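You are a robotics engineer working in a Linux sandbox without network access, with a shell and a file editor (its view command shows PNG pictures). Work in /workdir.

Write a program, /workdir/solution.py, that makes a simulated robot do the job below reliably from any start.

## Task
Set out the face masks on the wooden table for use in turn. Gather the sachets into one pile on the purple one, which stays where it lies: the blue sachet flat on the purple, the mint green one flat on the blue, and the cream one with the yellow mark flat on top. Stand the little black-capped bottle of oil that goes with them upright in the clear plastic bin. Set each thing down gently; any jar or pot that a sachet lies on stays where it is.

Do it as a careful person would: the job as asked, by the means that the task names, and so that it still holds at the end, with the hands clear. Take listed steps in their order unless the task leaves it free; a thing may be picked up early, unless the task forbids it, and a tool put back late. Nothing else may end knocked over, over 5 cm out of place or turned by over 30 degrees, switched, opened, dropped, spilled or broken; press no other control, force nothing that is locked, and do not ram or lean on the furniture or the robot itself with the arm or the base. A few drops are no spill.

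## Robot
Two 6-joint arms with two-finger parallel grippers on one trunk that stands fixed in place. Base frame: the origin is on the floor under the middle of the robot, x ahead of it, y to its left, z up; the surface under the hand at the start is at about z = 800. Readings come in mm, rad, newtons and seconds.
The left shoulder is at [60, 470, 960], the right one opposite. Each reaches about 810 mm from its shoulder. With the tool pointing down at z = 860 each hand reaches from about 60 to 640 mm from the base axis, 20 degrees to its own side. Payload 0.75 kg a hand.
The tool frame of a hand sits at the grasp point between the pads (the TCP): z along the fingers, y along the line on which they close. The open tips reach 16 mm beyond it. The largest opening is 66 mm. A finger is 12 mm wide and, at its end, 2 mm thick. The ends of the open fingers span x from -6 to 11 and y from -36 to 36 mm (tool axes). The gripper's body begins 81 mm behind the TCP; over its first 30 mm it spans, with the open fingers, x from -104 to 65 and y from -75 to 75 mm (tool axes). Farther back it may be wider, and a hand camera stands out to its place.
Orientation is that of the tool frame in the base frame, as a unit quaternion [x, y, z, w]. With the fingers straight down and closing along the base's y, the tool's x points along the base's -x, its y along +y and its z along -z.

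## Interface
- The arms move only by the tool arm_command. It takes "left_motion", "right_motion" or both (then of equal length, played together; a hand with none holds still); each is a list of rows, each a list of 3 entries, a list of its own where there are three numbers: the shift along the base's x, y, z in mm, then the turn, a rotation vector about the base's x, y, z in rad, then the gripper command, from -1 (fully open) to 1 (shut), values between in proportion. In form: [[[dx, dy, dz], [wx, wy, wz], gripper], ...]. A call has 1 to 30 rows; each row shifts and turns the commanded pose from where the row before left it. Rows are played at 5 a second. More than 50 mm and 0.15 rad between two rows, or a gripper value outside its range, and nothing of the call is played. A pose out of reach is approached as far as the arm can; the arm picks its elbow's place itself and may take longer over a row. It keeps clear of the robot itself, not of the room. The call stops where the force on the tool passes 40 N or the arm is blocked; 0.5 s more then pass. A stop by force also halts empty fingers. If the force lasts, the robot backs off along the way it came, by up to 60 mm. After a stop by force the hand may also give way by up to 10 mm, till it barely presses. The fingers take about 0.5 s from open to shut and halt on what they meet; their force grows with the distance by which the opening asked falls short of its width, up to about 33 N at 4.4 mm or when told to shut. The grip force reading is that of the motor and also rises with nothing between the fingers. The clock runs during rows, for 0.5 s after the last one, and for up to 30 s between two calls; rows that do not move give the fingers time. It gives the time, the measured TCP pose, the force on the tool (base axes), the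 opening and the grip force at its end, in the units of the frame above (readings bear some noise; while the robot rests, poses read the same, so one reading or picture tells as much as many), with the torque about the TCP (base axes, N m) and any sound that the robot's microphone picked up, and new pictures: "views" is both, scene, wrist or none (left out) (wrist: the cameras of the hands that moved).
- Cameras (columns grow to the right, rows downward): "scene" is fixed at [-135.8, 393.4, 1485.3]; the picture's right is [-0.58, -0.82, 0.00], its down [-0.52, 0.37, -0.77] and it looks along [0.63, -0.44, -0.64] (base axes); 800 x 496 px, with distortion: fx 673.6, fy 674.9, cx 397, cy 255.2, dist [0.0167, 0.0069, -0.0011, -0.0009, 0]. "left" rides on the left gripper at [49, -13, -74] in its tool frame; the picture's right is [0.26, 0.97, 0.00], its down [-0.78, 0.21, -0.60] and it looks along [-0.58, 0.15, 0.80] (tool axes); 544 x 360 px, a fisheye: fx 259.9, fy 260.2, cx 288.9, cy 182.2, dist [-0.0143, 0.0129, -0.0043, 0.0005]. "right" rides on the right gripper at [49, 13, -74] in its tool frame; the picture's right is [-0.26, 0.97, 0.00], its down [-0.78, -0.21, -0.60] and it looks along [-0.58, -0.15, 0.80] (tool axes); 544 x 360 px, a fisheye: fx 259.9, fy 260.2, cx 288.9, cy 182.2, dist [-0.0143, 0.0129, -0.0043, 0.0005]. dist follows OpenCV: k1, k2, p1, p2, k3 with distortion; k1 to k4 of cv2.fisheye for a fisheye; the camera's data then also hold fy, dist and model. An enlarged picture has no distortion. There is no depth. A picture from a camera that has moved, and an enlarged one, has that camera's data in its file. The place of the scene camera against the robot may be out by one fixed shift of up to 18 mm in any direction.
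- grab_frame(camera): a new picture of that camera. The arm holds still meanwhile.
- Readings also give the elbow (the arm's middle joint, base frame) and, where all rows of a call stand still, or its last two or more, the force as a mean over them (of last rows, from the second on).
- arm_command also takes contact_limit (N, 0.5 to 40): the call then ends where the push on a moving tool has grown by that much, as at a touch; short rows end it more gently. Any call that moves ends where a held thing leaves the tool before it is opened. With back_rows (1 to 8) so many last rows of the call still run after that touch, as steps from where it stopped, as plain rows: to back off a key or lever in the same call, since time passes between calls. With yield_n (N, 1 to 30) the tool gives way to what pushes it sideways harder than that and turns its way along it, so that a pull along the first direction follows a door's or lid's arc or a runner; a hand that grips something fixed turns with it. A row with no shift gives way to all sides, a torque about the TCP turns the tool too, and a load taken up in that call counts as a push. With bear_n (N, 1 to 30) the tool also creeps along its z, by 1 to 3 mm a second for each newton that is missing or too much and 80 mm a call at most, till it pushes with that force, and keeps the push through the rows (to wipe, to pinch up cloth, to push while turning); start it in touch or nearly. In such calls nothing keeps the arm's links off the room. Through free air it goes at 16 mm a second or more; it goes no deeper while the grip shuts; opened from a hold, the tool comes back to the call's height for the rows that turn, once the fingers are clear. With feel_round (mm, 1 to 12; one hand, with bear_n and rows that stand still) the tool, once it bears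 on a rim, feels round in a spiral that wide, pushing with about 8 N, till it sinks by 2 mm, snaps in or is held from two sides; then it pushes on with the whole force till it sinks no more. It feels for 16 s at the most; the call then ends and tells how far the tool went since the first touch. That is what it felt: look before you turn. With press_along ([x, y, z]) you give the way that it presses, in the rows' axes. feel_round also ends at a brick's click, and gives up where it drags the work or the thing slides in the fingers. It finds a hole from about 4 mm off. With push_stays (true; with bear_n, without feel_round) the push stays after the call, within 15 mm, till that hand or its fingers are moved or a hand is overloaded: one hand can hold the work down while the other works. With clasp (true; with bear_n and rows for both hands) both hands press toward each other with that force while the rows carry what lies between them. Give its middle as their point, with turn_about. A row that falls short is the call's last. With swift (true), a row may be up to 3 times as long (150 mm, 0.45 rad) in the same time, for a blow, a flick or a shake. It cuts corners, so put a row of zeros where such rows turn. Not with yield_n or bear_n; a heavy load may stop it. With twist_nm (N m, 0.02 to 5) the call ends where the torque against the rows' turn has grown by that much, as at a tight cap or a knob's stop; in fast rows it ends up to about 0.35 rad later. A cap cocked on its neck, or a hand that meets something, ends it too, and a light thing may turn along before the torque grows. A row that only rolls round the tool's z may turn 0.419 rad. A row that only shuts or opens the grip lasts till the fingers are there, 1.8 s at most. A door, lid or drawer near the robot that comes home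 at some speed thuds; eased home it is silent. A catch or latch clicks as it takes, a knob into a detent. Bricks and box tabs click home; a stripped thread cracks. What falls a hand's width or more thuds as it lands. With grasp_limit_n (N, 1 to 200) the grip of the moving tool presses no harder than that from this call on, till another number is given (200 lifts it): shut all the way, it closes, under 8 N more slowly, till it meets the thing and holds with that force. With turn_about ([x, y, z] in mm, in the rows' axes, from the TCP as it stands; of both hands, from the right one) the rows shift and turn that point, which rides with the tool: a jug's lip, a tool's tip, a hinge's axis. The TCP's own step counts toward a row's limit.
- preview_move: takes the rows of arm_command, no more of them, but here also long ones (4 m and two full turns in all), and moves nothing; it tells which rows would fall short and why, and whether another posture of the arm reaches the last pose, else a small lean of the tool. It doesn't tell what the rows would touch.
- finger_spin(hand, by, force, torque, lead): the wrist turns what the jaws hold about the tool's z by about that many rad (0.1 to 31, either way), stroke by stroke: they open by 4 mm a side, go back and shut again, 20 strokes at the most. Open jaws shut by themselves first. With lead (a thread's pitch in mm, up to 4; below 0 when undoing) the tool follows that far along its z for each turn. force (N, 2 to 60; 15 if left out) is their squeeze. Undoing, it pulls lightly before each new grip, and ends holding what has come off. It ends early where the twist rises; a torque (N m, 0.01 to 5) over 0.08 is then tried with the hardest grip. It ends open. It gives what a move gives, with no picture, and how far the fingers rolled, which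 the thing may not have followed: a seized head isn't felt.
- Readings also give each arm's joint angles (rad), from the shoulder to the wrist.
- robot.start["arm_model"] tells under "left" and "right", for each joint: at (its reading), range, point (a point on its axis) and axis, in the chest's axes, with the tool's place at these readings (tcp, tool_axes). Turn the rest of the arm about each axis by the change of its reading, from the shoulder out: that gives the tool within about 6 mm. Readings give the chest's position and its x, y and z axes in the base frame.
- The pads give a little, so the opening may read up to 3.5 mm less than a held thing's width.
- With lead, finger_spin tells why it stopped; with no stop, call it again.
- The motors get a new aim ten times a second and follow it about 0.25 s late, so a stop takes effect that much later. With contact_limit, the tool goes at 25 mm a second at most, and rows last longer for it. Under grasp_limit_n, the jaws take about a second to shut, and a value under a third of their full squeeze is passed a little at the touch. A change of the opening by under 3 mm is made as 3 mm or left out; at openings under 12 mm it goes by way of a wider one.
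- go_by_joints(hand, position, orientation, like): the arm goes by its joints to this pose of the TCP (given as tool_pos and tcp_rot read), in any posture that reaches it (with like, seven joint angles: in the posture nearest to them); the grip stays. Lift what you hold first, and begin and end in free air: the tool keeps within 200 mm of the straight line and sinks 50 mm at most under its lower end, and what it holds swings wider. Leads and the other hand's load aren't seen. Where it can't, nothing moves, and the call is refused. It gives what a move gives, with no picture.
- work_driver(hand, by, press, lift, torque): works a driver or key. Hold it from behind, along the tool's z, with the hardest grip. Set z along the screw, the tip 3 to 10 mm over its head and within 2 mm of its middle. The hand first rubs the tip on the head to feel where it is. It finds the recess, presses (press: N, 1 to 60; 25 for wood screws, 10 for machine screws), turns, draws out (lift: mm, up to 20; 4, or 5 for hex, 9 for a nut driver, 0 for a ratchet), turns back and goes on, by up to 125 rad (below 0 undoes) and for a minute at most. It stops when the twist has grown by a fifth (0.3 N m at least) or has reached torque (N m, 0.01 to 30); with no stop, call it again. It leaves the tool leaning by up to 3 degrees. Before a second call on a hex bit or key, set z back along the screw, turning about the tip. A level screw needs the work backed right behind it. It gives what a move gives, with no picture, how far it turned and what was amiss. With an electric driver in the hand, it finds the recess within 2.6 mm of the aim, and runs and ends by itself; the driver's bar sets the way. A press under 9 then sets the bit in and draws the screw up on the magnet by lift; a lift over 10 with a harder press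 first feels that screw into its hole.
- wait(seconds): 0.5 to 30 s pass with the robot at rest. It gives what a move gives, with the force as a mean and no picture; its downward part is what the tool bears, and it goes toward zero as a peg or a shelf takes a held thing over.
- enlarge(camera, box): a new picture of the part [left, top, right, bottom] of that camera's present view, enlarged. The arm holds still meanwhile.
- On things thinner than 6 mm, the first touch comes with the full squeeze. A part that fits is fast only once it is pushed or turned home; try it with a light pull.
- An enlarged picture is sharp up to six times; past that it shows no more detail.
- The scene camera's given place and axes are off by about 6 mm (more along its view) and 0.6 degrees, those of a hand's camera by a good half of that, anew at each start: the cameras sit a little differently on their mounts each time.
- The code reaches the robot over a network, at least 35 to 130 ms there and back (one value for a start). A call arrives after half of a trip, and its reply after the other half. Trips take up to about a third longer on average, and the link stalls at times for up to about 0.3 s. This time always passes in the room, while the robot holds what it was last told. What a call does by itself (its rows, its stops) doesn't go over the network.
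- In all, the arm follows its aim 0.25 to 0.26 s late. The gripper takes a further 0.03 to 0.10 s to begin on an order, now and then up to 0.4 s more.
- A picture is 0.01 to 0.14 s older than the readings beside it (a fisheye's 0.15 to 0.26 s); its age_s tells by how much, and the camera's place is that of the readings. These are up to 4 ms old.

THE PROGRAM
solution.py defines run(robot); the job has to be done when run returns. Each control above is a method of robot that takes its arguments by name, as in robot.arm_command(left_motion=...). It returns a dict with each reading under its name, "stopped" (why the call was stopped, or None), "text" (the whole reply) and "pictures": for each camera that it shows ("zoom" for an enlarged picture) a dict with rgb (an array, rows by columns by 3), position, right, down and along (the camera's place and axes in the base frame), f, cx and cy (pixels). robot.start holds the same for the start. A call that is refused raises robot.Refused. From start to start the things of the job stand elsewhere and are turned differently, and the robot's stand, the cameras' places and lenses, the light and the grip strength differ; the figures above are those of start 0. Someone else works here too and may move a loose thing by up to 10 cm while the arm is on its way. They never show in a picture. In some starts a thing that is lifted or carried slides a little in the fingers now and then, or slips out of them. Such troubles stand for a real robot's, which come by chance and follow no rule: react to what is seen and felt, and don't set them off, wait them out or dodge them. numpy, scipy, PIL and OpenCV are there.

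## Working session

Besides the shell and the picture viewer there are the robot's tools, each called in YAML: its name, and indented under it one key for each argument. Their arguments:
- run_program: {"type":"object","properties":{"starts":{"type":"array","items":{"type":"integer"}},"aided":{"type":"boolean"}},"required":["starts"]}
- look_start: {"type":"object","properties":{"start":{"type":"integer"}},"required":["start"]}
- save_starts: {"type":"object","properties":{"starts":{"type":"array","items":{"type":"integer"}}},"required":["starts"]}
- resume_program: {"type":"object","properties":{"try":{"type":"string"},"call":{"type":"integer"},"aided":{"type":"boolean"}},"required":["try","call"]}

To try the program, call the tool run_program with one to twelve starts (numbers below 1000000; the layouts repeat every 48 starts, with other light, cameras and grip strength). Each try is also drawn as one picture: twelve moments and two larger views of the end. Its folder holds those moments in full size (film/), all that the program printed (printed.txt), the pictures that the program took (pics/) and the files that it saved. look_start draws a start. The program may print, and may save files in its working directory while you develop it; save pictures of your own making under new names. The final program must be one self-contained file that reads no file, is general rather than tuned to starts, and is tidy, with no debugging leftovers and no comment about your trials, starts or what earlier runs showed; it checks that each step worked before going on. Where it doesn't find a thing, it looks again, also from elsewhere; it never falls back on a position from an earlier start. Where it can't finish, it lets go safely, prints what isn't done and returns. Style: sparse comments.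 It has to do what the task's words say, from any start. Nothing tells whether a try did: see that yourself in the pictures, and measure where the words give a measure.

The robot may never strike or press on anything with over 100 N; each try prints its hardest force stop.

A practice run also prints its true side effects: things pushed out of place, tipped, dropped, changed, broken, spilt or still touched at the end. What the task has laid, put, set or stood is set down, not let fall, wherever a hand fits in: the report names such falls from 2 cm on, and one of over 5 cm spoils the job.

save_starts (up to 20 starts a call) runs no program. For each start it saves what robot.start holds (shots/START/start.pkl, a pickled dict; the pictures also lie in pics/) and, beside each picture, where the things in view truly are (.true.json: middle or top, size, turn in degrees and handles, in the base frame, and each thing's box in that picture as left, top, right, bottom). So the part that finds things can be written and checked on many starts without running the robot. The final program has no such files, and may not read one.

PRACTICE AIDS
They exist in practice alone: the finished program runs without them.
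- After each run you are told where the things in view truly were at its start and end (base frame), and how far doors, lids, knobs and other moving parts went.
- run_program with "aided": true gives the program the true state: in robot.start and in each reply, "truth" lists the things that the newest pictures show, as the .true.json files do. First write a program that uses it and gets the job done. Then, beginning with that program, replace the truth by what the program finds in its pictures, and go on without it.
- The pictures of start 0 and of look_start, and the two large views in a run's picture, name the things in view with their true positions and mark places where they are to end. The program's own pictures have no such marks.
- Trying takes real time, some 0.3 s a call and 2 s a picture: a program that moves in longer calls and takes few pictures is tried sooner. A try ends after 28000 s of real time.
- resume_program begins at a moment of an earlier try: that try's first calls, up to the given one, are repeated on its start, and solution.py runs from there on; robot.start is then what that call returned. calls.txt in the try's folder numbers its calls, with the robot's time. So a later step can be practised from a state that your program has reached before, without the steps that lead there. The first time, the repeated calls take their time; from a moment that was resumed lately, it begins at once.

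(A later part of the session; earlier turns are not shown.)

View /workdir/view/m2.png

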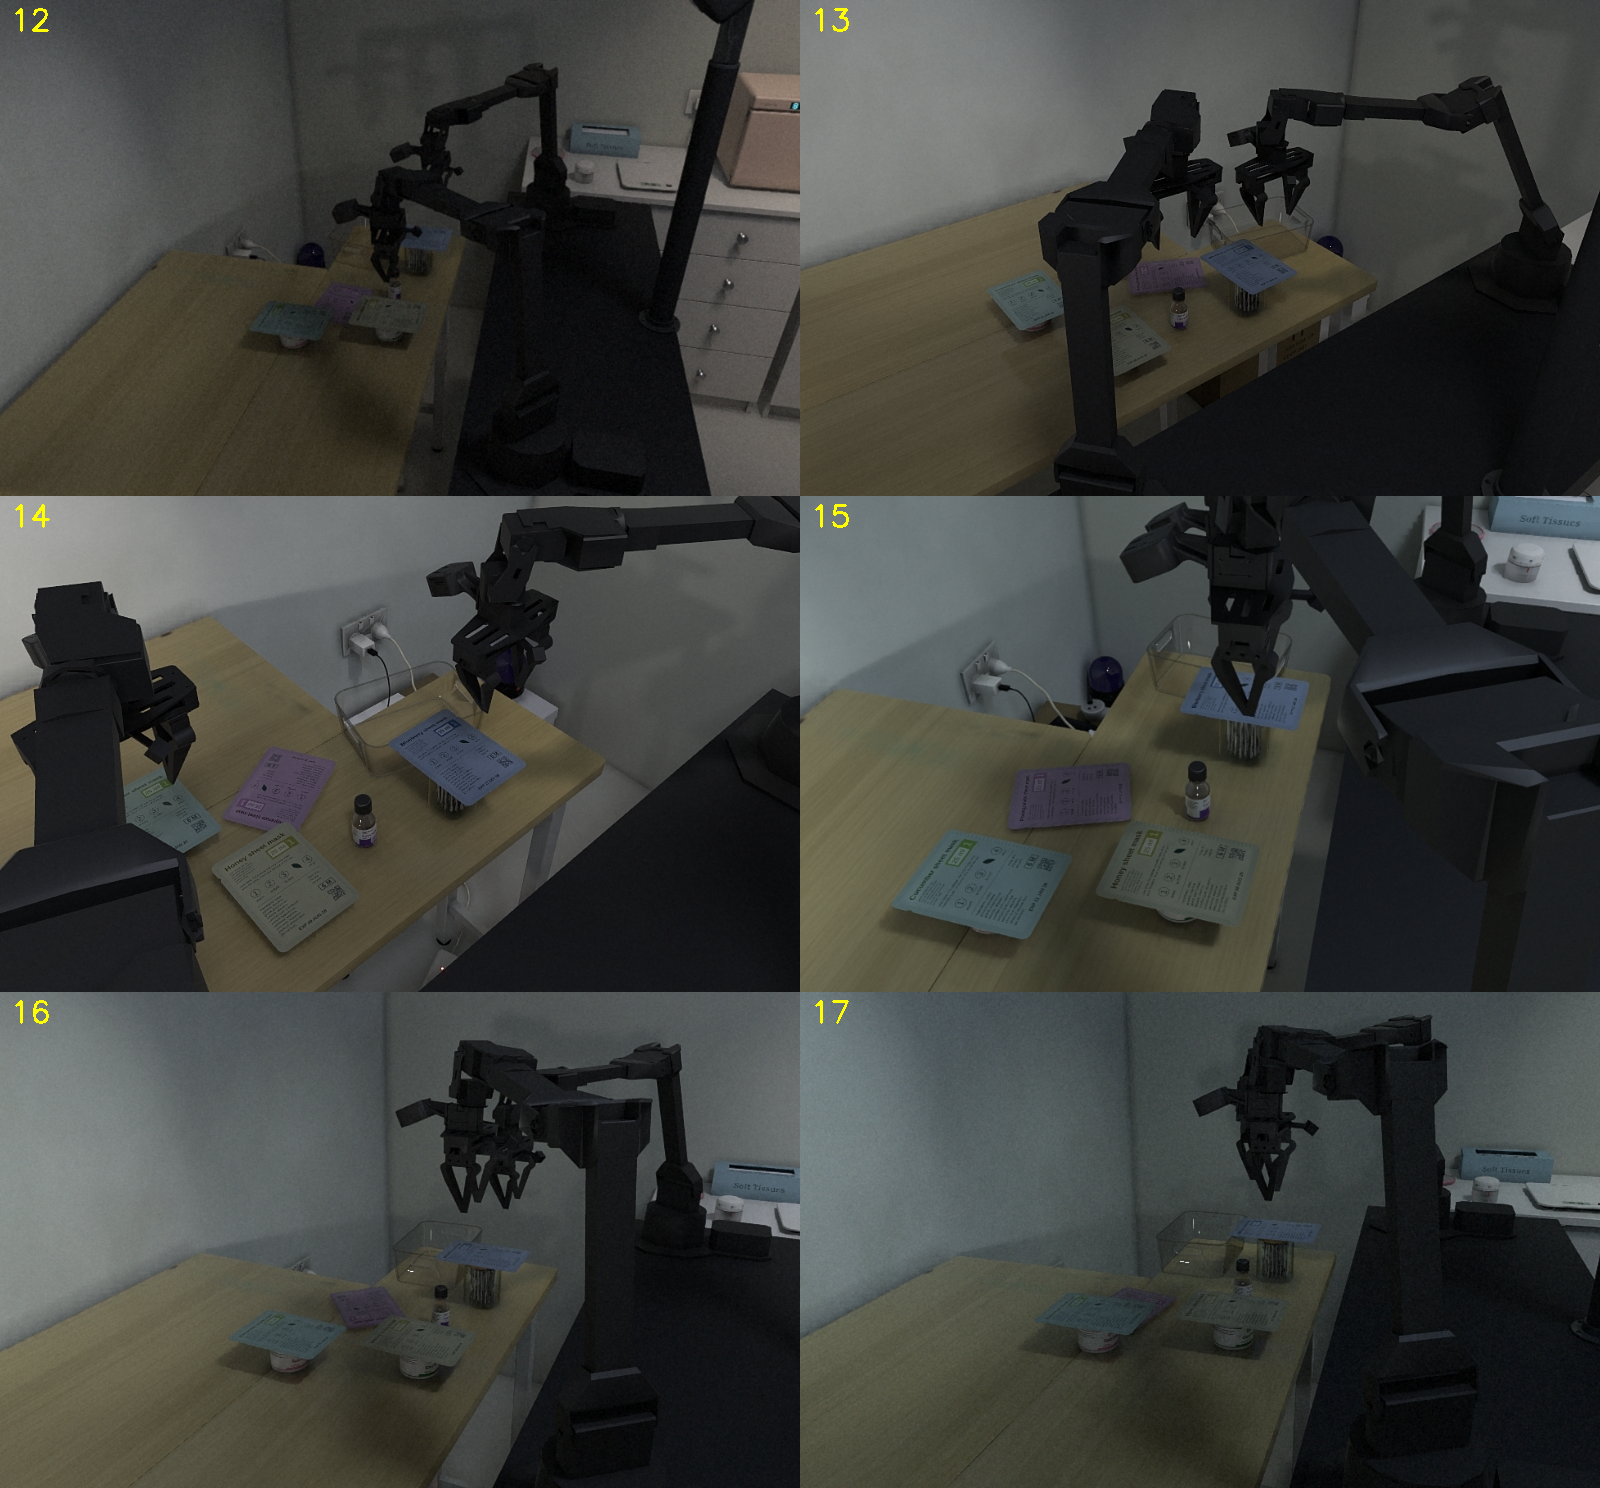

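```bash
cd /workdir; python3 - <<'E'
import pickle,numpy as np,cv2
ims=[]
for s in [1,5,7,12,28,36]:
    d=pickle.load(open(f'shots/{s}/start.pkl','rb'))
    for c in ['left','right']:
        im=d['pictures'][c]['rgb'][:,:,::-1].copy()
        cv2.putText(im,str(s)+c,(10,30),0,1,(0,255,255),2)
        ims.append(im)
cv2.imwrite('view/w.png',np.vstack([np.hstack(ims[i:i+3]) for i in (0,3,6,9)]))
E
```

```text
(no output)
```

View /workdir/view/w.png

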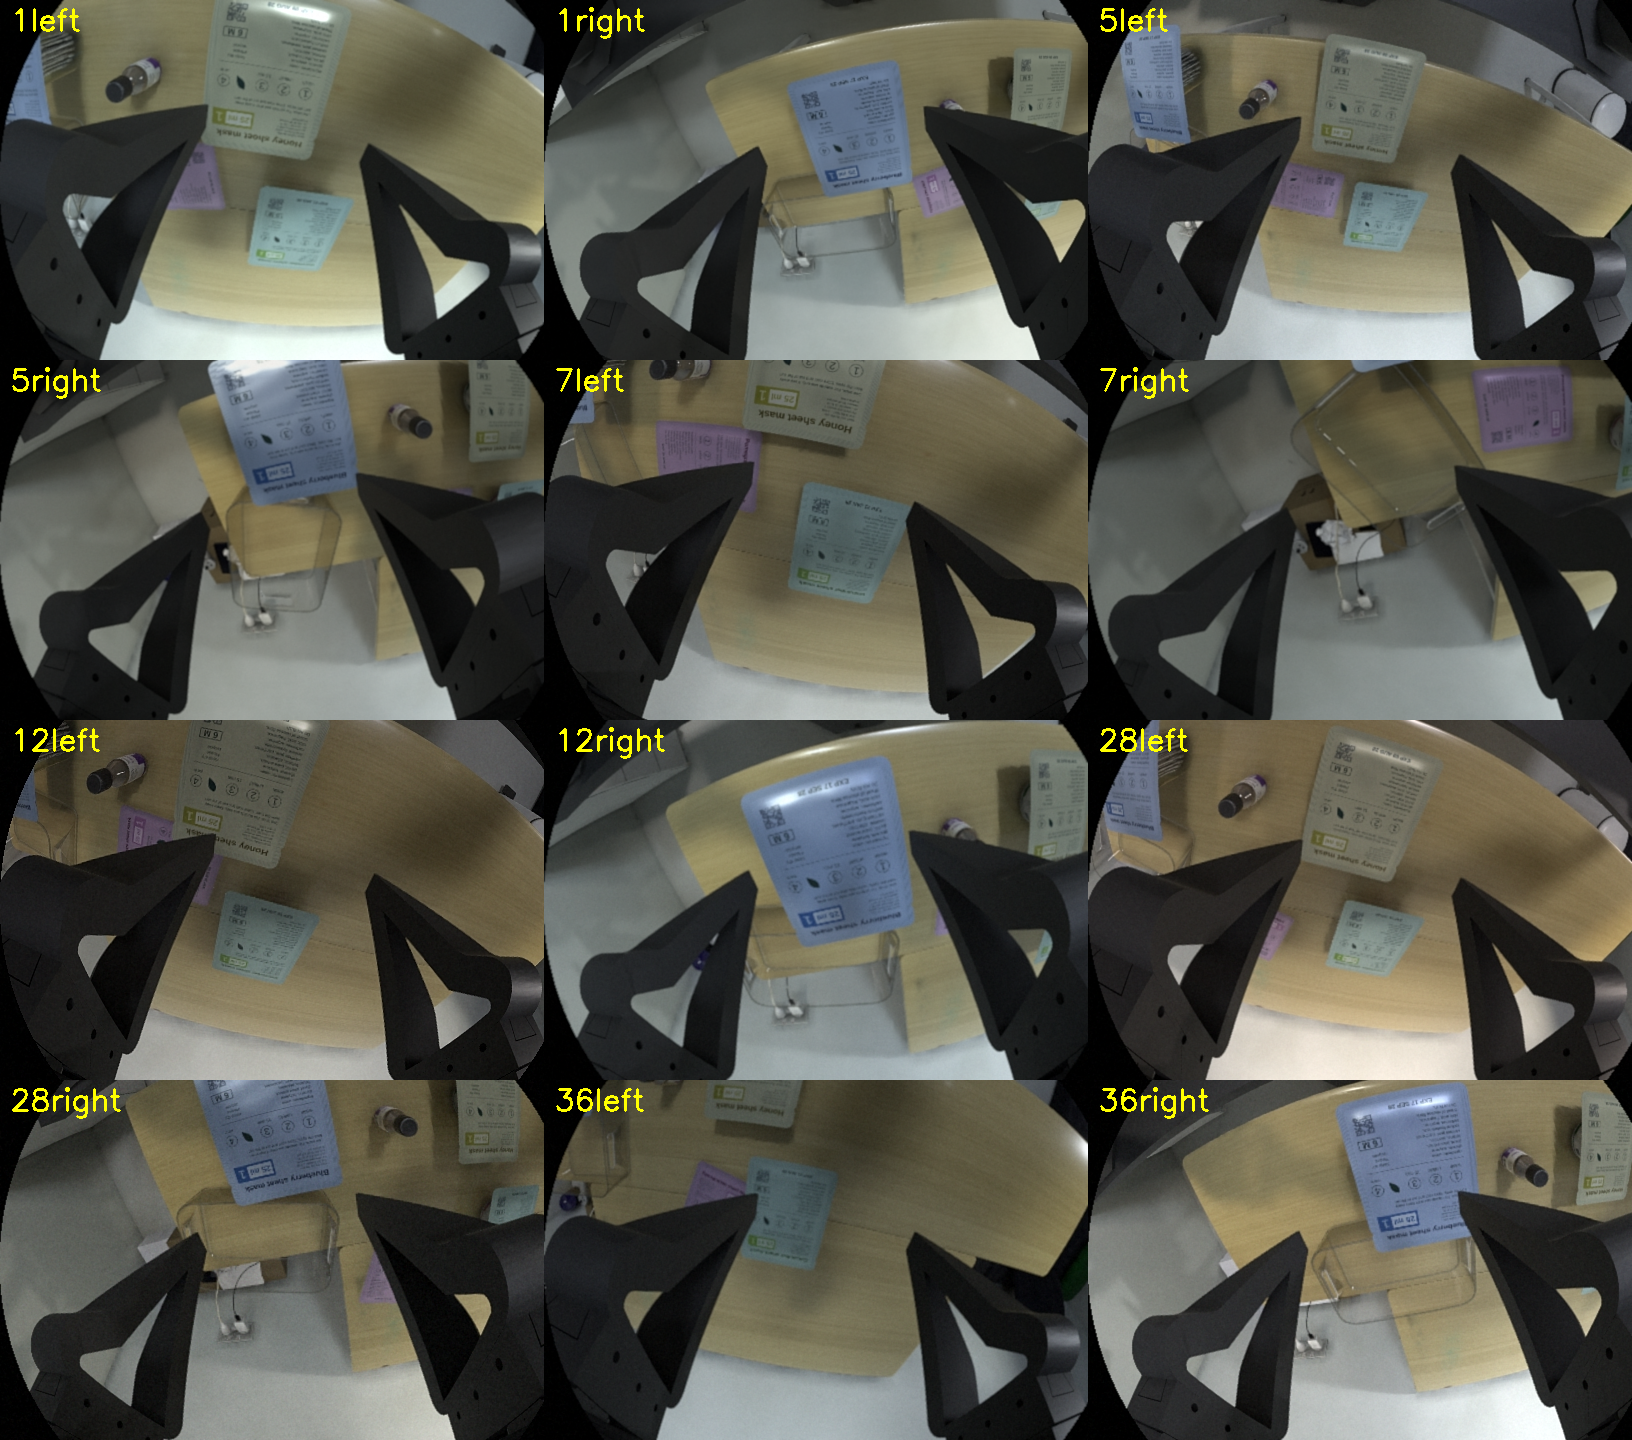

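```bash
cd /workdir; mkdir -p dev; cat > dev/base.py <<'E'
import numpy as np, cv2, pickle, time
from scipy.spatial.transform import Rotation as Rot

def rv(v): return Rot.from_rotvec(np.asarray(v,float)).as_matrix()
def logR(R): return Rot.from_matrix(R).as_rotvec()
def Rz(a): c,s=np.cos(a),np.sin(a); return np.array([[c,-s,0],[s,c,0],[0,0,1.]])
def Ry(a): c,s=np.cos(a),np.sin(a); return np.array([[c,0,s],[0,1,0],[-s,0,c]])
def Rx(a): c,s=np.cos(a),np.sin(a); return np.array([[1,0,0],[0,c,-s],[0,s,c]])
LO=np.array([-3.054,-1.815,0.035,-3.054,-1.832,-3.054]); HI=np.array([3.054,1.2217,3.106,3.054,2.199,3.054])
L1,A1,L2,L3=305.85,0.1959,300.,199.8
SH={'left':np.array([60,470,960.]),'right':np.array([60,-470,960.])}
SG={'left':np.array([-1,1,1,-1,1,-1.]),'right':np.ones(6)}
def q6(q7): return np.array(q7,float)[[0,1,3,4,5,6]]
def q7(q): return [float(v) for v in (q[0],q[1],0,q[2],q[3],q[4],q[5])]
def fk(h,q):
    q=q*SG[h]
    R0=Rz(q[0]); e=SH[h]+R0@Ry(q[1]+A1)@[0,0,L1]
    R1=R0@Ry(q[1]+q[2]); w=e+R1[:,2]*L2
    R=R1@Rz(q[3])@Ry(q[4])@Rz(q[5])
    return w+R[:,2]*L3,R
def ik(h,p,R):
    w=p-R[:,2]*L3-SH[h]; a=np.arctan2(w[1],w[0]); r=np.hypot(w[0],w[1]); d=np.hypot(r,w[2])
    c=(d*d-L1*L1-L2*L2)/(2*L1*L2)
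    if abs(c)>1: return []
    b=np.arccos(c); u=np.arctan2(r,w[2])-np.arctan2(L2*np.sin(b),L1+L2*np.cos(b))
    q2=u-A1; q3=b+A1
    M=(Rz(a)@Ry(q2+q3)).T@R
    out=[]
    for s in (1,-1):
        q5=s*np.arccos(np.clip(M[2,2],-1,1)); q4=np.arctan2(s*M[1,2],s*M[0,2]); q6_=np.arctan2(s*M[2,1],-s*M[2,0])
        q=np.array([a,q2,q3,q4,q5,q6_])*SG[h]
        if (q>LO).all() and (q<HI).all(): out.append(q)
    return out
DOWN=np.diag([-1.,1,-1])
def toolR(yaw,pitch,up):
    z=np.array([np.cos(yaw)*np.cos(pitch),np.sin(yaw)*np.cos(pitch),-np.sin(pitch)])
    y=up*np.array([np.cos(yaw)*np.sin(pitch),np.sin(yaw)*np.sin(pitch),np.cos(pitch)])
    return np.column_stack([np.cross(y,z),y,z])
class Bot:
    def __init__(s,robot):
        s.r=robot; s.last=robot.start; s.log=[]; s.cmd={}; s.g={'left':-1,'right':-1}
        for h in SH: s.cmd[h]=s.pose(h)
    def pose(s,h): return np.array(s.last[h+'_tool_pos']),Rot.from_quat(s.last[h+'_tcp_rot']).as_matrix()
    def q(s,h): return q6(s.last[h+'_joint angles'])
    def note(s,tag,r):
        if 'left_tool_pos' in r: s.last=r
        s.log.append((tag,dict(r),{h:s.cmd[h] for h in SH})); return r
    def save(s): pickle.dump(s.log,open('log.pkl','wb'))
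    def rows(s,h,poses,grips=None,**kw):
        p0,R0=s.cmd[h]; rows=[]
        for i,(p,R) in enumerate(poses):
            if grips is not None: s.g[h]=grips[i]
            rows.append([[float(v) for v in p-p0],[float(v) for v in logR(R@R0.T)],float(s.g[h])]); p0,R0=p,R
        for i in range(0,len(rows),30):
            r=s.r.arm_command(**{h+'_motion':rows[i:i+30]},**kw)
            s.cmd[h]=poses[min(i+30,len(rows))-1]
            s.note('move',r)
            if r['stopped']:
                print('STOP',r['text']); s.cmd[h]=s.pose(h); break
        return r
    def line(s,h,p,R=None,g=None,step=30,turn=.12,hold=1,**kw):
        p0,R0=s.cmd[h]; p=np.array(p,float); R=R0 if R is None else R; w=logR(R@R0.T)
        n=max(1,int(np.ceil(max(np.linalg.norm(p-p0)/step,np.linalg.norm(w)/turn))))
        g0=s.g[h]; g=g0 if g is None else g
        ts=list(np.arange(1,n+1)/n)+[1]*hold
        return s.rows(h,[(p0+(p-p0)*t,rv(w*t)@R0) for t in ts],[g0+(g-g0)*t for t in ts],**kw)
    def jline(s,h,q,q0=None,**kw):
        if q0 is None: q0=min(ik(h,*s.cmd[h]),key=lambda c:np.abs(c-s.q(h)).sum())
        for n in range(1,200):
            P=[fk(h,q0+(q-q0)*t) for t in np.arange(0,n+1)/n]
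            if all(np.linalg.norm(a[0]-b[0])<35 and np.linalg.norm(logR(a[1]@b[1].T))<.13 for a,b in zip(P,P[1:])) and np.abs(q-q0).max()/n<.14: break
        return s.rows(h,P[1:]+P[-1:],**kw)
    def joints(s,h,q):
        p,R=fk(h,q)
        r=s.r.go_by_joints(hand=h,position=[float(v) for v in p],orientation=[float(v) for v in Rot.from_matrix(R).as_quat()],like=q7(q))
        s.cmd[h]=(p,R); return s.note('joints',r)
    def grab(s,c,tag=None): return s.note(tag or c,s.r.grab_frame(camera=c))
    def zoom(s,c,box,tag=None): return s.note(tag or c+'z',s.r.enlarge(camera=c,box=[int(v) for v in box]))
    def err(s,h):
        p,R=s.pose(h); pc,Rc=s.cmd[h]
        return '%s p %s dp %s dR %s q %s F %s w %.1f'%(h,p.round(0),(p-pc).round(1),np.degrees(logR(R@Rc.T)).round(1),s.q(h).round(2),s.last[h+'_ft_force'],s.last[h+'_width'])
def project(cam,P):
    P=np.asarray(P,float); X=(P-cam['position'])@np.column_stack([cam['right'],cam['down'],cam['along']])
    d=cam.get('dist'); f=cam['f']; fy=cam.get('fy',f)
    if cam.get('model')=='fisheye':
        r=np.hypot(X[...,0],X[...,1])+1e-9; t=np.arctan2(r,X[...,2]); k=t*(1+d[0]*t**2+d[1]*t**4+d[2]*t**6+d[3]*t**8)/r
        x,y=X[...,0]*k,X[...,1]*k
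    else:
        x,y=X[...,0]/X[...,2],X[...,1]/X[...,2]
        if d is not None and len(d):
            r2=x*x+y*y; k=1+d[0]*r2+d[1]*r2*r2+d[4]*r2**3
            x,y=x*k+2*d[2]*x*y+d[3]*(r2+2*x*x),y*k+d[2]*(r2+2*y*y)+2*d[3]*x*y
    return np.stack([f*x+cam['cx'],fy*y+cam['cy']],-1)
E
python3 - <<'E'
import sys; sys.path.insert(0,'/workdir/dev')
from base import *
np.set_printoptions(suppress=True,precision=3)
for s in [0,5,36]:
    d=pickle.load(open(f'/workdir/shots/{s}/start.pkl','rb'))
    for h in SH:
        q=q6(d[h+'_joint angles']); p,R=fk(h,q)
        Rt=Rot.from_quat(d[h+'_tcp_rot']).as_matrix()
        print(p-d[h+'_tool_pos'],logR(R@Rt.T),[c-q for c in ik(h,p,R)])
        c=d['pictures'][h]; print('  cam',Rt.T@(c['position']-d[h+'_tool_pos']),Rt.T@c['along'],Rt.T@c['right'],c['f'],c['cx'],c['cy'])
for h,p,y in [('left',[400,250,1080],-1.0),('right',[400,-100,1080],1.0)]:
  for up in (1,-1): print(h,up,ik(h,np.array(p,float),toolR(y,0,up)))
E
```

```text
[-0.431 -0.018 -0.753] [ 0.001  0.002 -0.002] [array([ 0.,  0., -0.,  0.,  0.,  0.])]
  cam [ 50.216 -13.01  -73.706] [-0.575  0.153  0.804] [ 0.257  0.966 -0.001] 259.9 288.9 182.2
[-0.084 -0.092 -0.304] [ 0.     0.002 -0.   ] [array([ 0., -0.,  0.,  0., -0., -0.])]
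  cam [ 48.82   12.506 -74.163] [-0.575 -0.153  0.804] [-0.257  0.966 -0.   ] 259.9 288.9 182.2
[-0.025  0.145  0.452] [-0.    -0.    -0.002] [array([ 0.,  0., -0., -0.,  0.,  0.])]
  cam [ 50.244 -13.061 -73.834] [-0.577  0.152  0.803] [0.256 0.967 0.001] 259.9 288.9 182.2
[-0.486  0.341 -0.113] [0.001 0.002 0.002] [array([ 0., -0.,  0., -0.,  0.,  0.])]
  cam [ 49.17   12.806 -74.008] [-0.576 -0.154  0.803] [-0.255  0.967  0.002] 259.9 288.9 182.2
[-0.157  0.12  -0.269] [-0.     0.002  0.   ] [array([-0., -0., -0., -0.,  0., -0.])]
  cam [ 47.217 -13.445 -74.158] [-0.577  0.152  0.803] [0.255 0.967 0.001] 259.9 288.9 182.2
[-0.507  0.302 -0.391] [0.    0.003 0.001] [array([ 0., -0.,  0.,  0., -0.,  0.])]
  cam [ 48.22   12.954 -74.4  ] [-0.576 -0.152  0.803] [-0.256  0.967 -0.   ] 259.9 288.9 182.2
left 1 [array([ 0.22 , -0.188,  2.427,  2.13 ,  0.979,  2.299]), array([ 0.22 , -0.188,  2.427, -1.011, -0.979, -0.843])]
left -1 [array([ 0.22 , -0.188,  2.427,  2.13 ,  0.979, -0.843]), array([ 0.22 , -0.188,  2.427, -1.011, -0.979,  2.299])]
right 1 [array([ 0.716,  0.023,  2.185,  2.686,  0.69 , -1.209]), array([ 0.716,  0.023,  2.185, -0.456, -0.69 ,  1.933])]
right -1 [array([0.716, 0.023, 2.185, 2.686, 0.69 , 1.933]), array([ 0.716,  0.023,  2.185, -0.456, -0.69 , -1.209])]
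```

```bash
cd /workdir; cat > dev/e1.py <<'E'
def run(robot):
    np.set_printoptions(suppress=True)
    b=Bot(robot); print(robot.start.keys())
    try:
        b.line('left',[300,190,1150]); print(b.err('left'))
        b.line('right',[330,-150,1150]); print(b.err('right')); print(b.last['text'])
        b.line('left',[250,720,1100],Rz(1.0)@DOWN); print(b.err('left'))
        b.grab('scene'); print(b.last['text']); print(b.log[-1][1].keys())
        cam=b.log[-1][1]['pictures']['scene']
        for P in ([370,-76,897],[380,204,855],[520,162,802],[521,-115,837]):
            u,v=project(cam,P); b.zoom('scene',[u-100,v-62,u+100,v+62])
        print(b.log[-1][1]['text'],{k:v for k,v in b.log[-1][1]['pictures']['zoom'].items() if k!='rgb'},b.log[-1][1]['pictures']['zoom']['rgb'].shape)
        # gripper shape
        cam=robot.start['pictures']['scene']; al=np.array(cam['along']); c=np.array([330,20,1080.])
        v=c-cam['position']; v/=np.linalg.norm(v)
        z=np.cross(v,[0,0,1.]); z/=np.linalg.norm(z); z=-z
        for name,R in (('xview',np.column_stack([-v,np.cross(z,-v),z])),('yview',np.column_stack([np.cross(-v,z),-v,z]))):
            S=ik('right',c,R); print(name,S)
            q=min(S,key=lambda q:np.abs(q-b.q('right')).sum())
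            b.jline('right',q); print(b.err('right'))
            for g in (-1,1):
                b.line('right',c,R,g,hold=4)
                u,w=project(cam,c-z*70); b.zoom('scene',[u-160,w-120,u+160,w+120],name); b.grab('right')
            b.line('right',c,R,-1,hold=3)
    finally: b.save()
E
cat dev/base.py dev/e1.py > solution.py
```

```text
(no output)
```

run_program:
  starts: [0]
  aided: true

```text
start 0: the program ran to its end; ended at 28 s after 24 calls; force stops 0; side effects: none; picture: runs/005_start0/film.png
truly, at the start (base frame, mm): oil dropper bottle middle [400.0, 64.0, 840.0], turned -90.0 degrees; face mask sachet middle [370.0, -76.0, 897.0], turned -90.0 degrees; face mask sachet middle [520.0, 162.0, 802.0], turned 96.0 degrees; face mask sachet middle [580.0, 274.0, 855.0], turned -90.0 degrees; face mask sachet middle [380.0, 204.0, 855.0], turned -90.0 degrees; cotton bud pot middle [370.0, -76.0, 847.0], turned -90.0 degrees; lid middle [400.0, 64.0, 874.0], turned -90.0 degrees; clear organiser bin middle [521.0, -115.0, 837.0], turned -176.0 degrees; clay mask jar middle [380.0, 204.0, 825.0], turned -90.0 degrees
truly, at the end (base frame, mm): oil dropper bottle middle [400.0, 64.0, 840.0], turned -90.0 degrees; face mask sachet middle [370.0, -76.0, 897.0], turned -90.0 degrees; face mask sachet middle [520.0, 162.0, 802.0], turned 96.0 degrees; face mask sachet middle [580.0, 274.0, 855.0], turned -90.0 degrees; face mask sachet middle [380.0, 204.0, 855.0], turned -90.0 degrees; lid middle [400.0, 64.0, 874.0], turned -90.0 degrees; cotton bud pot middle [370.0, -76.0, 847.0], turned -90.0 degrees; clear organiser bin middle [521.0, -115.0, 837.0], turned -176.0 degrees; face cream jar middle [580.0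, 274.0, 825.0], turned -90.0 degrees
ft_finger_force: 0.0
left_joint angles: [0.866, 0.084, 0.0, 1.154, -0.002, 1.909, 0.862]
left_elbow: [114.9, 406.1, 1254.0]
right_tool_pos: [334.6, -143.9, 1139.7]
right_tcp_rot: [0.0, 1.0, -0.014, -0.011]
right_ft_force: [-0.1, -0.7, -9.9]
right_torque: [0.31, -0.32, -0.04]
right_width: 66.0
right_finger_force: 0.1
right_joint angles: [0.871, 0.346, 0.0, 0.824, 0.0, 2.009, 0.869]
right_elbow: [160.9, -348.9, 1222.2]
right joints allow a turn about the tool's z of: [2.094, -3.84]
chest position: [0.1, 0.1, 959.8]
chest axes: [[1.0, 0.0, 0.0], [0.0, 1.0, 0.0], [0.0, 0.0, 1.0]]
left p [ 247.  717. 1101.] dp [-3.3 -2.6  1.4] dR [-0.4 -0.5  0.1] q [-0.93 -0.16  1.61  0.01  1.69  0.07] F [-5.9, -10.7, -7.1] w 66.0
time: 7.8
left_tool_pos: [246.7, 717.4, 1101.4]
left_tcp_rot: [-0.48, 0.877, -0.005, 0.002]
left_ft_force: [-5.9, -10.7, -7.1]
left_torque: [-0.34, 0.17, 0.01]
left_width: 66.0
left_finger_force: 0.0
left_joint angles: [-0.932, -0.155, 0.0, 1.606, 0.01, 1.693, 0.072]
left_elbow: [67.9, 480.0, 1266.0]
right_tool_pos: [334.4, -144.3, 1142.0]
right_tcp_rot: [0.0, 1.0, -0.012, -0.01]
right_ft_force: [2.0, 3.1, -5.6]
right_torque: [0.25, -0.23, -0.04]
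right_width: 66.0
right_finger_force: 0.1
right_joint angles: [0.871, 0.344, 0.0, 0.819, 0.0, 2.012, 0.869]
right_elbow: [160.9, -350.0, 1222.1]
left joints allow a turn about the tool's z of: [2.967, -2.967]
chest position: [0.1, 0.1, 959.8]
chest axes: [[1.0, 0.0, 0.0], [0.0, 1.0, 0.0], [0.0, 0.0, 1.0]]
dict_keys(['stopped', 'text', 'taken', 'truth', 'pictures'])
4.00 times; it has an f, cx and cy of its own {'position': array([-135.8,  393.4, 1485.3]), 'right': array([-0.5771, -0.8167,  0.    ]), 'down': array([-0.5232,  0.3697, -0.7679]), 'along': array([ 0.6271, -0.4431, -0.6406]), 'f': 2694.7, 'cx': 307.9, 'cy': 338.1, 'age_s': 0.088} (499, 800, 3)
xview [array([ 1.16125521,  0.1829736 ,  1.96683676, -2.67931244,  0.63085651,
       -1.35692646]), array([ 1.16125521,  0.1829736 ,  1.96683676,  0.46228022, -0.63085651,
        1.78466619])]
right p [ 337.   59. 1059.] dp [  7.   38.7 -21.4] dR [-27.3  -0.5  13.7] q [ 1.09  0.24  1.67 -0.06  0.05  1.96] F [8.3, 18.1, 0.1] w 66.0
yview [array([ 1.16125521,  0.1829736 ,  1.96683676, -2.67931244,  0.63085651,
       -2.92772279]), array([ 1.16125521,  0.1829736 ,  1.96683676,  0.46228022, -0.63085651,
        0.21386986])]
right p [ 334.   55. 1081.] dp [ 3.8 35.4  0.8] dR [-21.1  -4.2 -18.1] q [ 1.33  0.34  1.59 -1.67  0.77  2.16] F [2.0, -1.7, 5.1] w 66.0
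```

```bash
cd /workdir; ls runs/005_start0 runs/005_start0/pics; cat runs/005_start0/calls.txt | cut -c1-200; cat > dev/ld.py <<'E'
import sys; sys.path.insert(0,'/workdir/dev')
from base import *
import glob
np.set_printoptions(suppress=True,precision=3,linewidth=160)
def load(n):
    return pickle.load(open(glob.glob(f'/workdir/runs/{int(n):03d}_*/log.pkl')[0],'rb'))
def show(ims,name,cols=2,scale=1,gain=1):
    ims=[np.clip(i.astype(float)*gain,0,255).astype(np.uint8) for i in ims]
    H=max(i.shape[0] for i in ims); W=max(i.shape[1] for i in ims)
    ims=[cv2.copyMakeBorder(i,0,H-i.shape[0],0,W-i.shape[1],cv2.BORDER_CONSTANT) for i in ims]
    while len(ims)%cols: ims.append(ims[0]*0)
    im=np.vstack([np.hstack(ims[i:i+cols]) for i in range(0,len(ims),cols)])
    if scale!=1: im=cv2.resize(im,None,fx=scale,fy=scale,interpolation=cv2.INTER_AREA)
    cv2.imwrite(f'/workdir/view/{name}.png',im[:,:,::-1])
E
python3 - <<'E'
import sys; sys.path.insert(0,'/workdir/dev')
from ld import *
L=load(5)
for i,(t,r,c) in enumerate(L):
    if 'right_tool_pos' in r and i>7: print(i,t,r['time'],r['right_tool_pos'],c['right'][0],q6(r['right_joint angles']),r['stopped'],[l for l in r['text'].split('\n') if ':' not in l or 'allow' in l or 'short' in l])
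show([r['pictures']['zoom']['rgb'] for t,r,c in L if t=='scenez'],'a',gain=1.5)
show([r['pictures']['zoom']['rgb'] for t,r,c in L if t.endswith('view')],'b',gain=2.5,scale=.9)
E
```

```text
runs/005_start0:
calls.txt
film
film.png
log.pkl
pics
printed.txt
solution.py

runs/005_start0/pics:
000_left.json
000_left.png
000_right.json
000_right.png
000_scene.json
000_scene.png
005_scene.json
005_scene.png
006_zoom.json
006_zoom.png
007_zoom.json
007_zoom.png
008_zoom.json
008_zoom.png
009_zoom.json
009_zoom.png
013_zoom.json
013_zoom.png
014_right.json
014_right.png
016_zoom.json
016_zoom.png
017_right.json
017_right.png
022_zoom.json
022_zoom.png
023_right.json
023_right.png
025_zoom.json
025_zoom.png
026_right.json
026_right.png
1 1.2 s arm_command
2 3.3 s arm_command
3 7.8 s arm_command
4 7.9 s grab_frame
5 8.1 s enlarge
6 8.3 s enlarge
7 8.4 s enlarge
8 8.6 s enlarge
9 12.3 s arm_command
10 14.0 s arm_command
11 14.1 s enlarge
12 14.3 s grab_frame
13 16.3 s arm_command
14 16.5 s enlarge
15 16.7 s grab_frame
16 18.6 s arm_command
17 22.1 s arm_command
18 23.8 s arm_command
19 23.9 s enlarge
20 24.1 s grab_frame
21 26.1 s arm_command
22 26.3 s enlarge
23 26.5 s grab_frame
24 28.3 s arm_command
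8 move 12.3 [337.0, 58.7, 1058.6] [ 330.   20. 1080.] [ 1.089  0.244  1.672 -0.065  0.051  1.962] None ["right hand out of reach, approached as far as the arm can: row 15 (row 15: the arm can't take that pose from this posture; short by 2.0 mm and 0.087 rad)", "right joints allow a turn about the tool's z of: [1.222, -5.585]"]
9 move 14.0 [336.6, 58.6, 1058.8] [ 330.   20. 1080.] [ 1.089  0.243  1.674 -0.061  0.049  1.957] None ["right joints allow a turn about the tool's z of: [1.222, -5.585]"]
12 move 16.3 [336.1, 58.9, 1059.7] [ 330.   20. 1080.] [ 1.093  0.241  1.674 -0.185  0.049  2.089] None ["right joints allow a turn about the tool's z of: [1.222, -5.585]"]
15 move 18.6 [336.0, 58.7, 1060.2] [ 330.   20. 1080.] [ 1.094  0.241  1.674 -0.272  0.051  2.175] None ["right joints allow a turn about the tool's z of: [1.222, -5.585]"]
16 move 22.1 [333.8, 55.4, 1080.8] [ 330.   20. 1080.] [ 1.326  0.339  1.59  -1.669  0.77   2.161] None ["right joints allow a turn about the tool's z of: [0.873, -5.236]"]
17 move 23.8 [333.6, 55.5, 1080.0] [ 330.   20. 1080.] [ 1.326  0.34   1.59  -1.67   0.771  2.159] None ["right joints allow a turn about the tool's z of: [0.873, -5.236]"]
20 move 26.1 [333.3, 55.8, 1080.4] [ 330.   20. 1080.] [ 1.328  0.342  1.59  -1.677  0.773  2.159] None ["right joints allow a turn about the tool's z of: [0.873, -5.236]"]
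23 move 28.3 [333.3, 55.7, 1079.5] [ 330.   20. 1080.] [ 1.328  0.342  1.59  -1.676  0.773  2.157] None ["right joints allow a turn about the tool's z of: [0.873, -5.236]"]
```

View /workdir/view/a.png

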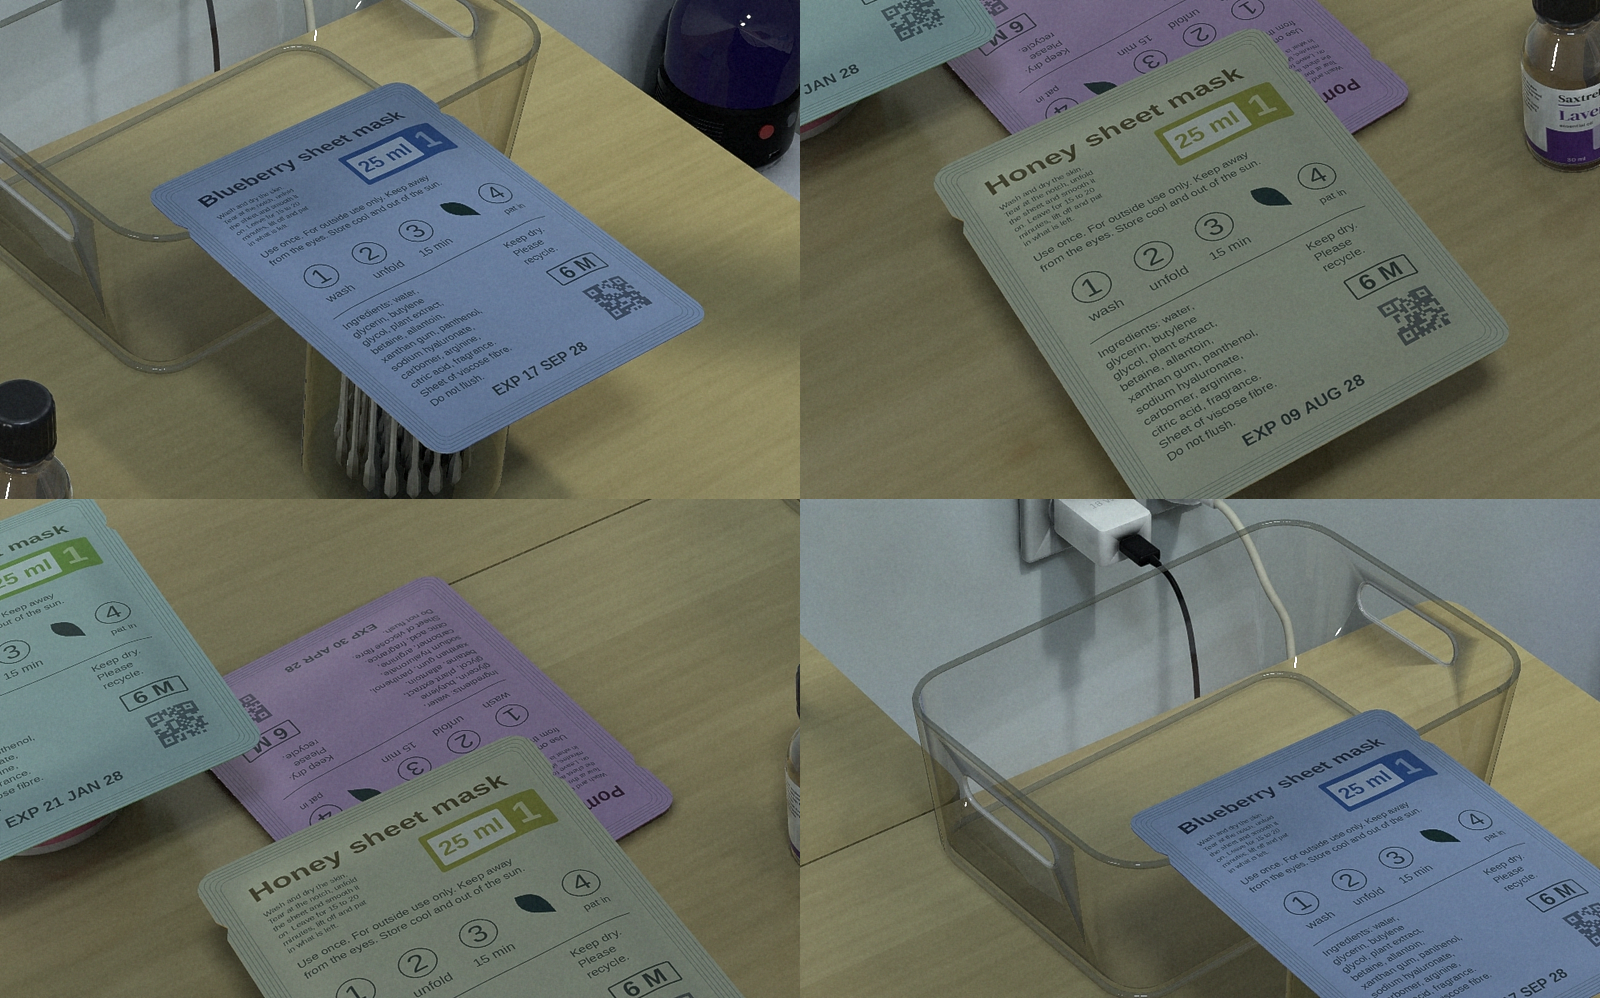

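View /workdir/view/b.png

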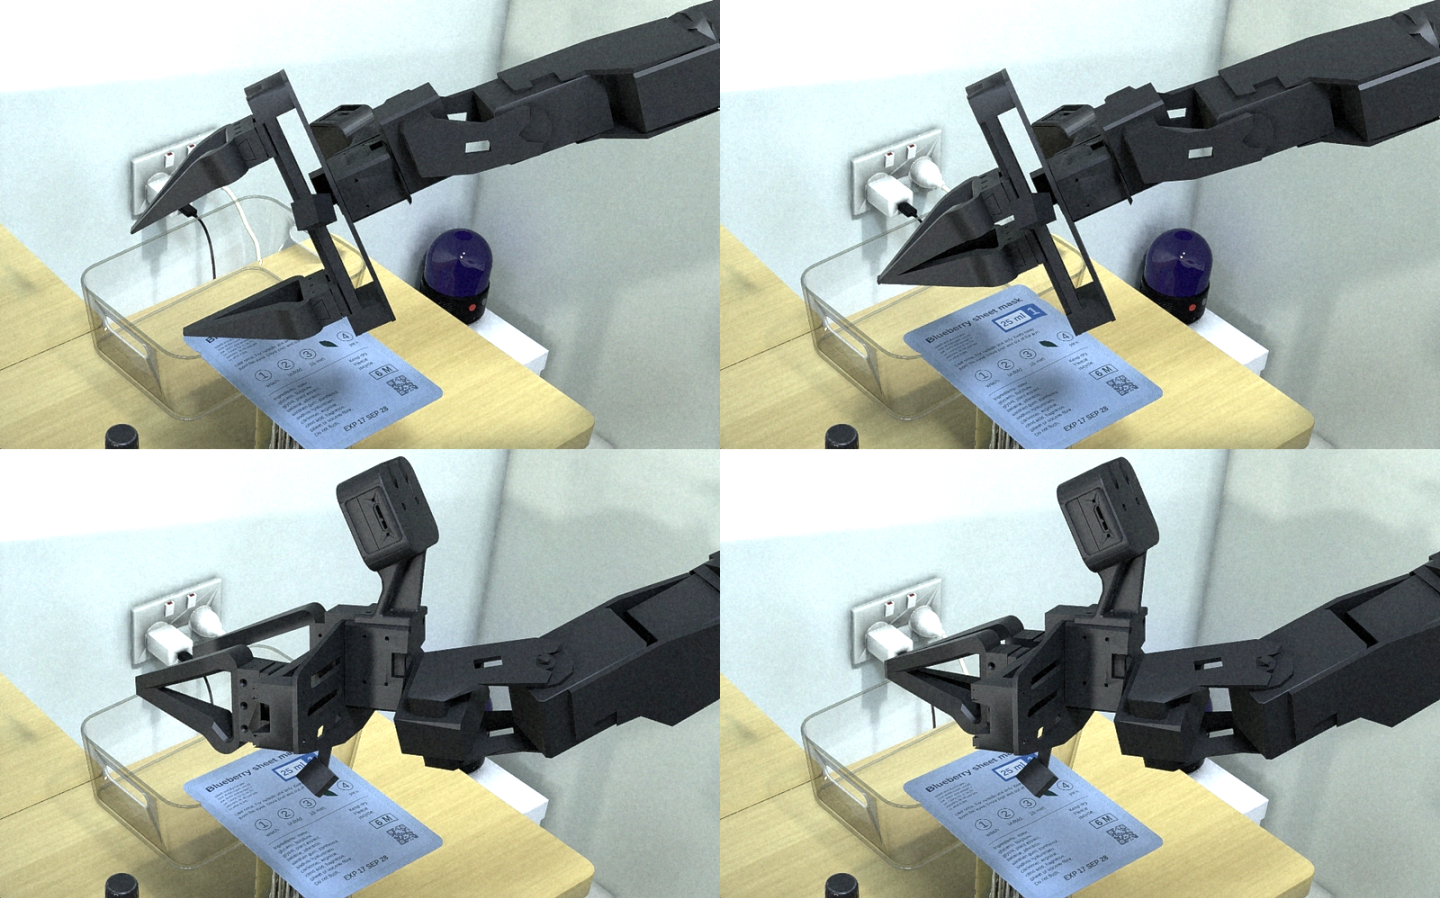

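```bash
cd /workdir; cat > dev/e2.py <<'E'
def run(robot):
    np.set_printoptions(suppress=True)
    b=Bot(robot)
    try:
        b.line('left',[300,190,1150]); b.line('right',[330,-150,1150])
        b.line('left',[250,720,1100],Rz(1.0)@DOWN); print(b.err('left'))
        cam=robot.start['pictures']['scene']; c=np.array([330,20,1100.])
        v=c-cam['position']; v/=np.linalg.norm(v)
        z=np.cross(v,[0,0,1.]); z/=np.linalg.norm(z); z=-z
        for name,R in (('xview',np.column_stack([-v,np.cross(z,-v),z])),('yview',np.column_stack([np.cross(-v,z),-v,z]))):
            S=ik('right',c,R); print(name,S)
            q=[q for q in S if q[4]<0][0]
            b.joints('right',q); print(b.err('right')); print(b.last['text'][:80],b.last['time'])
            for g in (-1,1):
                b.line('right',c,R,g,hold=4); print(b.err('right'))
                u,w=project(cam,c-z*70); b.zoom('scene',[u-130,w-100,u+130,w+100],name); b.grab('right')
                u,w=project(cam,c-z*20); b.zoom('scene',[u-67,w-42,u+67,w+42],'tip')
            b.line('right',c,R,-1,hold=3)
        # pose errors: views of the things from many postures
        b.joints('right',ik('right',np.array([300,-300,1100.]),DOWN)[0]); print(b.err('right'))
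        for h,tg,yaws in (('left',[380,204,855],(-1.57,-.8,-2.0)),('left',[580,274,855],(-1.57,-.8,0)),('right',[370,-76,897],(1.57,.8,2.0))):
            if h=='right': b.joints('left',ik('left',np.array([250,720,1100.]),Rz(1.0)@DOWN)[0])
            for yaw in yaws:
                for up in (1,-1):
                    R=toolR(yaw,.35,up); p=np.array(tg)-R[:,2]*110+[0,0,90]
                    S=ik(h,p,R)
                    if not S: continue
                    q=min(S,key=lambda q:abs(q[3])+abs(q[5])*.3)
                    try: b.joints(h,q)
                    except robot.Refused as e: print('refused',e); continue
                    b.line(h,p,R,hold=2); print(b.last['time'],b.err(h)); b.grab(h,'err')
    finally: b.save()
E
cat dev/base.py dev/e2.py > solution.py
```

```text
(no output)
```

run_program:
  starts: [0]
  aided: true

```text
start 0: the program ran to its end; ended at 118 s after 79 calls; force stops 0; side effects: none; picture: runs/006_start0/film.png
truly, at the start (base frame, mm): oil dropper bottle middle [400.0, 64.0, 840.0], turned -90.0 degrees; face mask sachet middle [370.0, -76.0, 897.0], turned -90.0 degrees; face mask sachet middle [520.0, 162.0, 802.0], turned 96.0 degrees; face mask sachet middle [580.0, 274.0, 855.0], turned -90.0 degrees; face mask sachet middle [380.0, 204.0, 855.0], turned -90.0 degrees; cotton bud pot middle [370.0, -76.0, 847.0], turned -90.0 degrees; lid middle [400.0, 64.0, 874.0], turned -90.0 degrees; clear organiser bin middle [521.0, -115.0, 837.0], turned -176.0 degrees; clay mask jar middle [380.0, 204.0, 825.0], turned -90.0 degrees
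truly, at the end (base frame, mm): oil dropper bottle middle [400.0, 64.0, 840.0], turned -90.0 degrees; face mask sachet middle [370.0, -76.0, 897.0], turned -90.0 degrees; face mask sachet middle [520.0, 162.0, 802.0], turned 96.0 degrees; face mask sachet middle [580.0, 274.0, 855.0], turned -90.0 degrees; face mask sachet middle [380.0, 204.0, 855.0], turned -90.0 degrees; cotton bud pot middle [370.0, -76.0, 847.0], turned -90.0 degrees; clear organiser bin middle [521.0, -115.0, 837.0], turned -176.0 degrees; lid middle [400.0, 64.0, 874.0], turned -90.0 degrees; clay mask jar middle [380.0, 204.0, 825.0], turned -90.0 degrees
.    1.68  0.61] F [0.5, 1.8, -8.1] w 66.0
33.9 left p [379. 308. 980.] dp [-0.7  0.9 -2.7] dR [ 0.5  0.1 -0.1] q [-0.08  0.13  2.17  1.25  1.39  2.43] F [2.8, 1.8, 4.6] w 66.0
38.5 left p [379. 308. 980.] dp [-0.8  0.6 -2.7] dR [0.3 0.9 0. ] q [-0.08  0.13  2.17  1.25  1.4  -0.7 ] F [-6.4, -1.9, 2.4] w 66.0
43.0 left p [309. 279. 976.] dp [ 0.7  0.7 -6.4] dR [1.  0.9 0.2] q [ 0.46 -0.49  2.81 -0.75 -0.47 -1.  ] F [8.5, -5.6, -1.1] w 66.0
47.6 left p [308. 278. 977.] dp [-0.2  0.4 -5.4] dR [0.5 0.9 0.2] q [ 0.46 -0.49  2.81 -0.76 -0.48  2.14] F [8.4, -1.3, -5.6] w 66.0
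52.4 left p [420. 298. 978.] dp [-2.6  0.3 -5.1] dR [ 0.5  0.6 -0.3] q [0.   0.45 1.67 1.04 1.72 2.48] F [-13.7, -1.2, 0.7] w 66.0
57.0 left p [421. 298. 978.] dp [-2.2  0.1 -4.7] dR [ 0.5  0.9 -0. ] q [ 0.    0.45  1.67  1.04  1.73 -0.65] F [-9.7, 0.0, 2.2] w 66.0
61.7 left p [577. 377. 975.] dp [-3.2 -0.5 -7.5] dR [ 0.2  0.6 -0.6] q [-0.18  0.73  1.18  1.17  1.62  2.77] F [-14.5, -1.6, 1.3] w 66.0
66.2 left p [578. 377. 974.] dp [-1.6 -0.1 -8.3] dR [0.1 1.5 0. ] q [-0.18  0.74  1.17  1.18  1.62 -0.35] F [-2.6, -0.9, 1.9] w 66.0
71.4 left p [509. 349. 967.] dp [  0.9   1.  -15.4] dR [-0.2  2.   0.2] q [-0.04  0.15  2.18 -1.34 -0.8  -0.69] F [11.7, -0.4, -5.5] w 66.0
77.2 left p [507. 348. 980.] dp [-0.9 -0.2 -2.8] dR [ 0.4  0.4 -0.4] q [-0.04  0.12  2.18  1.79  0.8  -0.68] F [-1.8, -2.3, 4.2] w 66.0
81.2 left p [474. 277. 977.] dp [-2.4  2.8 -5.9] dR [ 0.2  1.  -0. ] q [ 0.7   0.07  2.26  1.21 -0.7  -2.39] F [-7.6, 8.0, 2.6] w 66.0
85.8 left p [475. 275. 978.] dp [-1.8  1.  -4.8] dR [ 0.2  0.7 -0. ] q [ 0.71  0.08  2.25  1.2  -0.71  0.76] F [-3.4, 3.8, 0.9] w 66.0
93.2 right p [ 369. -179. 1022.] dp [-0.9  0.1 -2.7] dR [-0.5  0.2  0.2] q [ 0.32  0.06  2.09  1.42  1.12 -0.48] F [2.8, 0.2, 4.8] w 66.0
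99.0 right p [ 368. -180. 1020.] dp [-1.8 -0.9 -4.4] dR [-0.5  0.5 -0.3] q [ 0.32  0.05  2.11 -1.71 -1.11 -0.49] F [-7.3, -1.2, 1.4] w 66.0
104.2 right p [ 300. -149. 1014.] dp [  1.7   1.1 -10.7] dR [-1.2  0.8 -0.2] q [ 1.04 -0.28  2.48  0.76 -0.33  0.93] F [6.5, 12.0, -1.7] w 66.0
108.7 right p [ 298. -149. 1014.] dp [ -0.1   0.9 -10.7] dR [-1.3  1.   0. ] q [ 1.05 -0.28  2.48  0.77 -0.34 -2.22] F [6.1, 9.5, -3.5] w 66.0
113.1 right p [ 411. -170. 1018.] dp [-2.  -0.2 -6.2] dR [-0.8  0.5 -0. ] q [ 0.29  0.41  1.58  1.19  1.55 -0.43] F [-14.5, -3.3, 0.2] w 66.0
117.7 right p [ 411. -170. 1019.] dp [-1.8 -0.4 -5.4] dR [-0.5  0.3  0.2] q [0.29 0.42 1.57 1.19 1.55 2.71] F [-9.6, -1.8, 1.2] w 66.0
```

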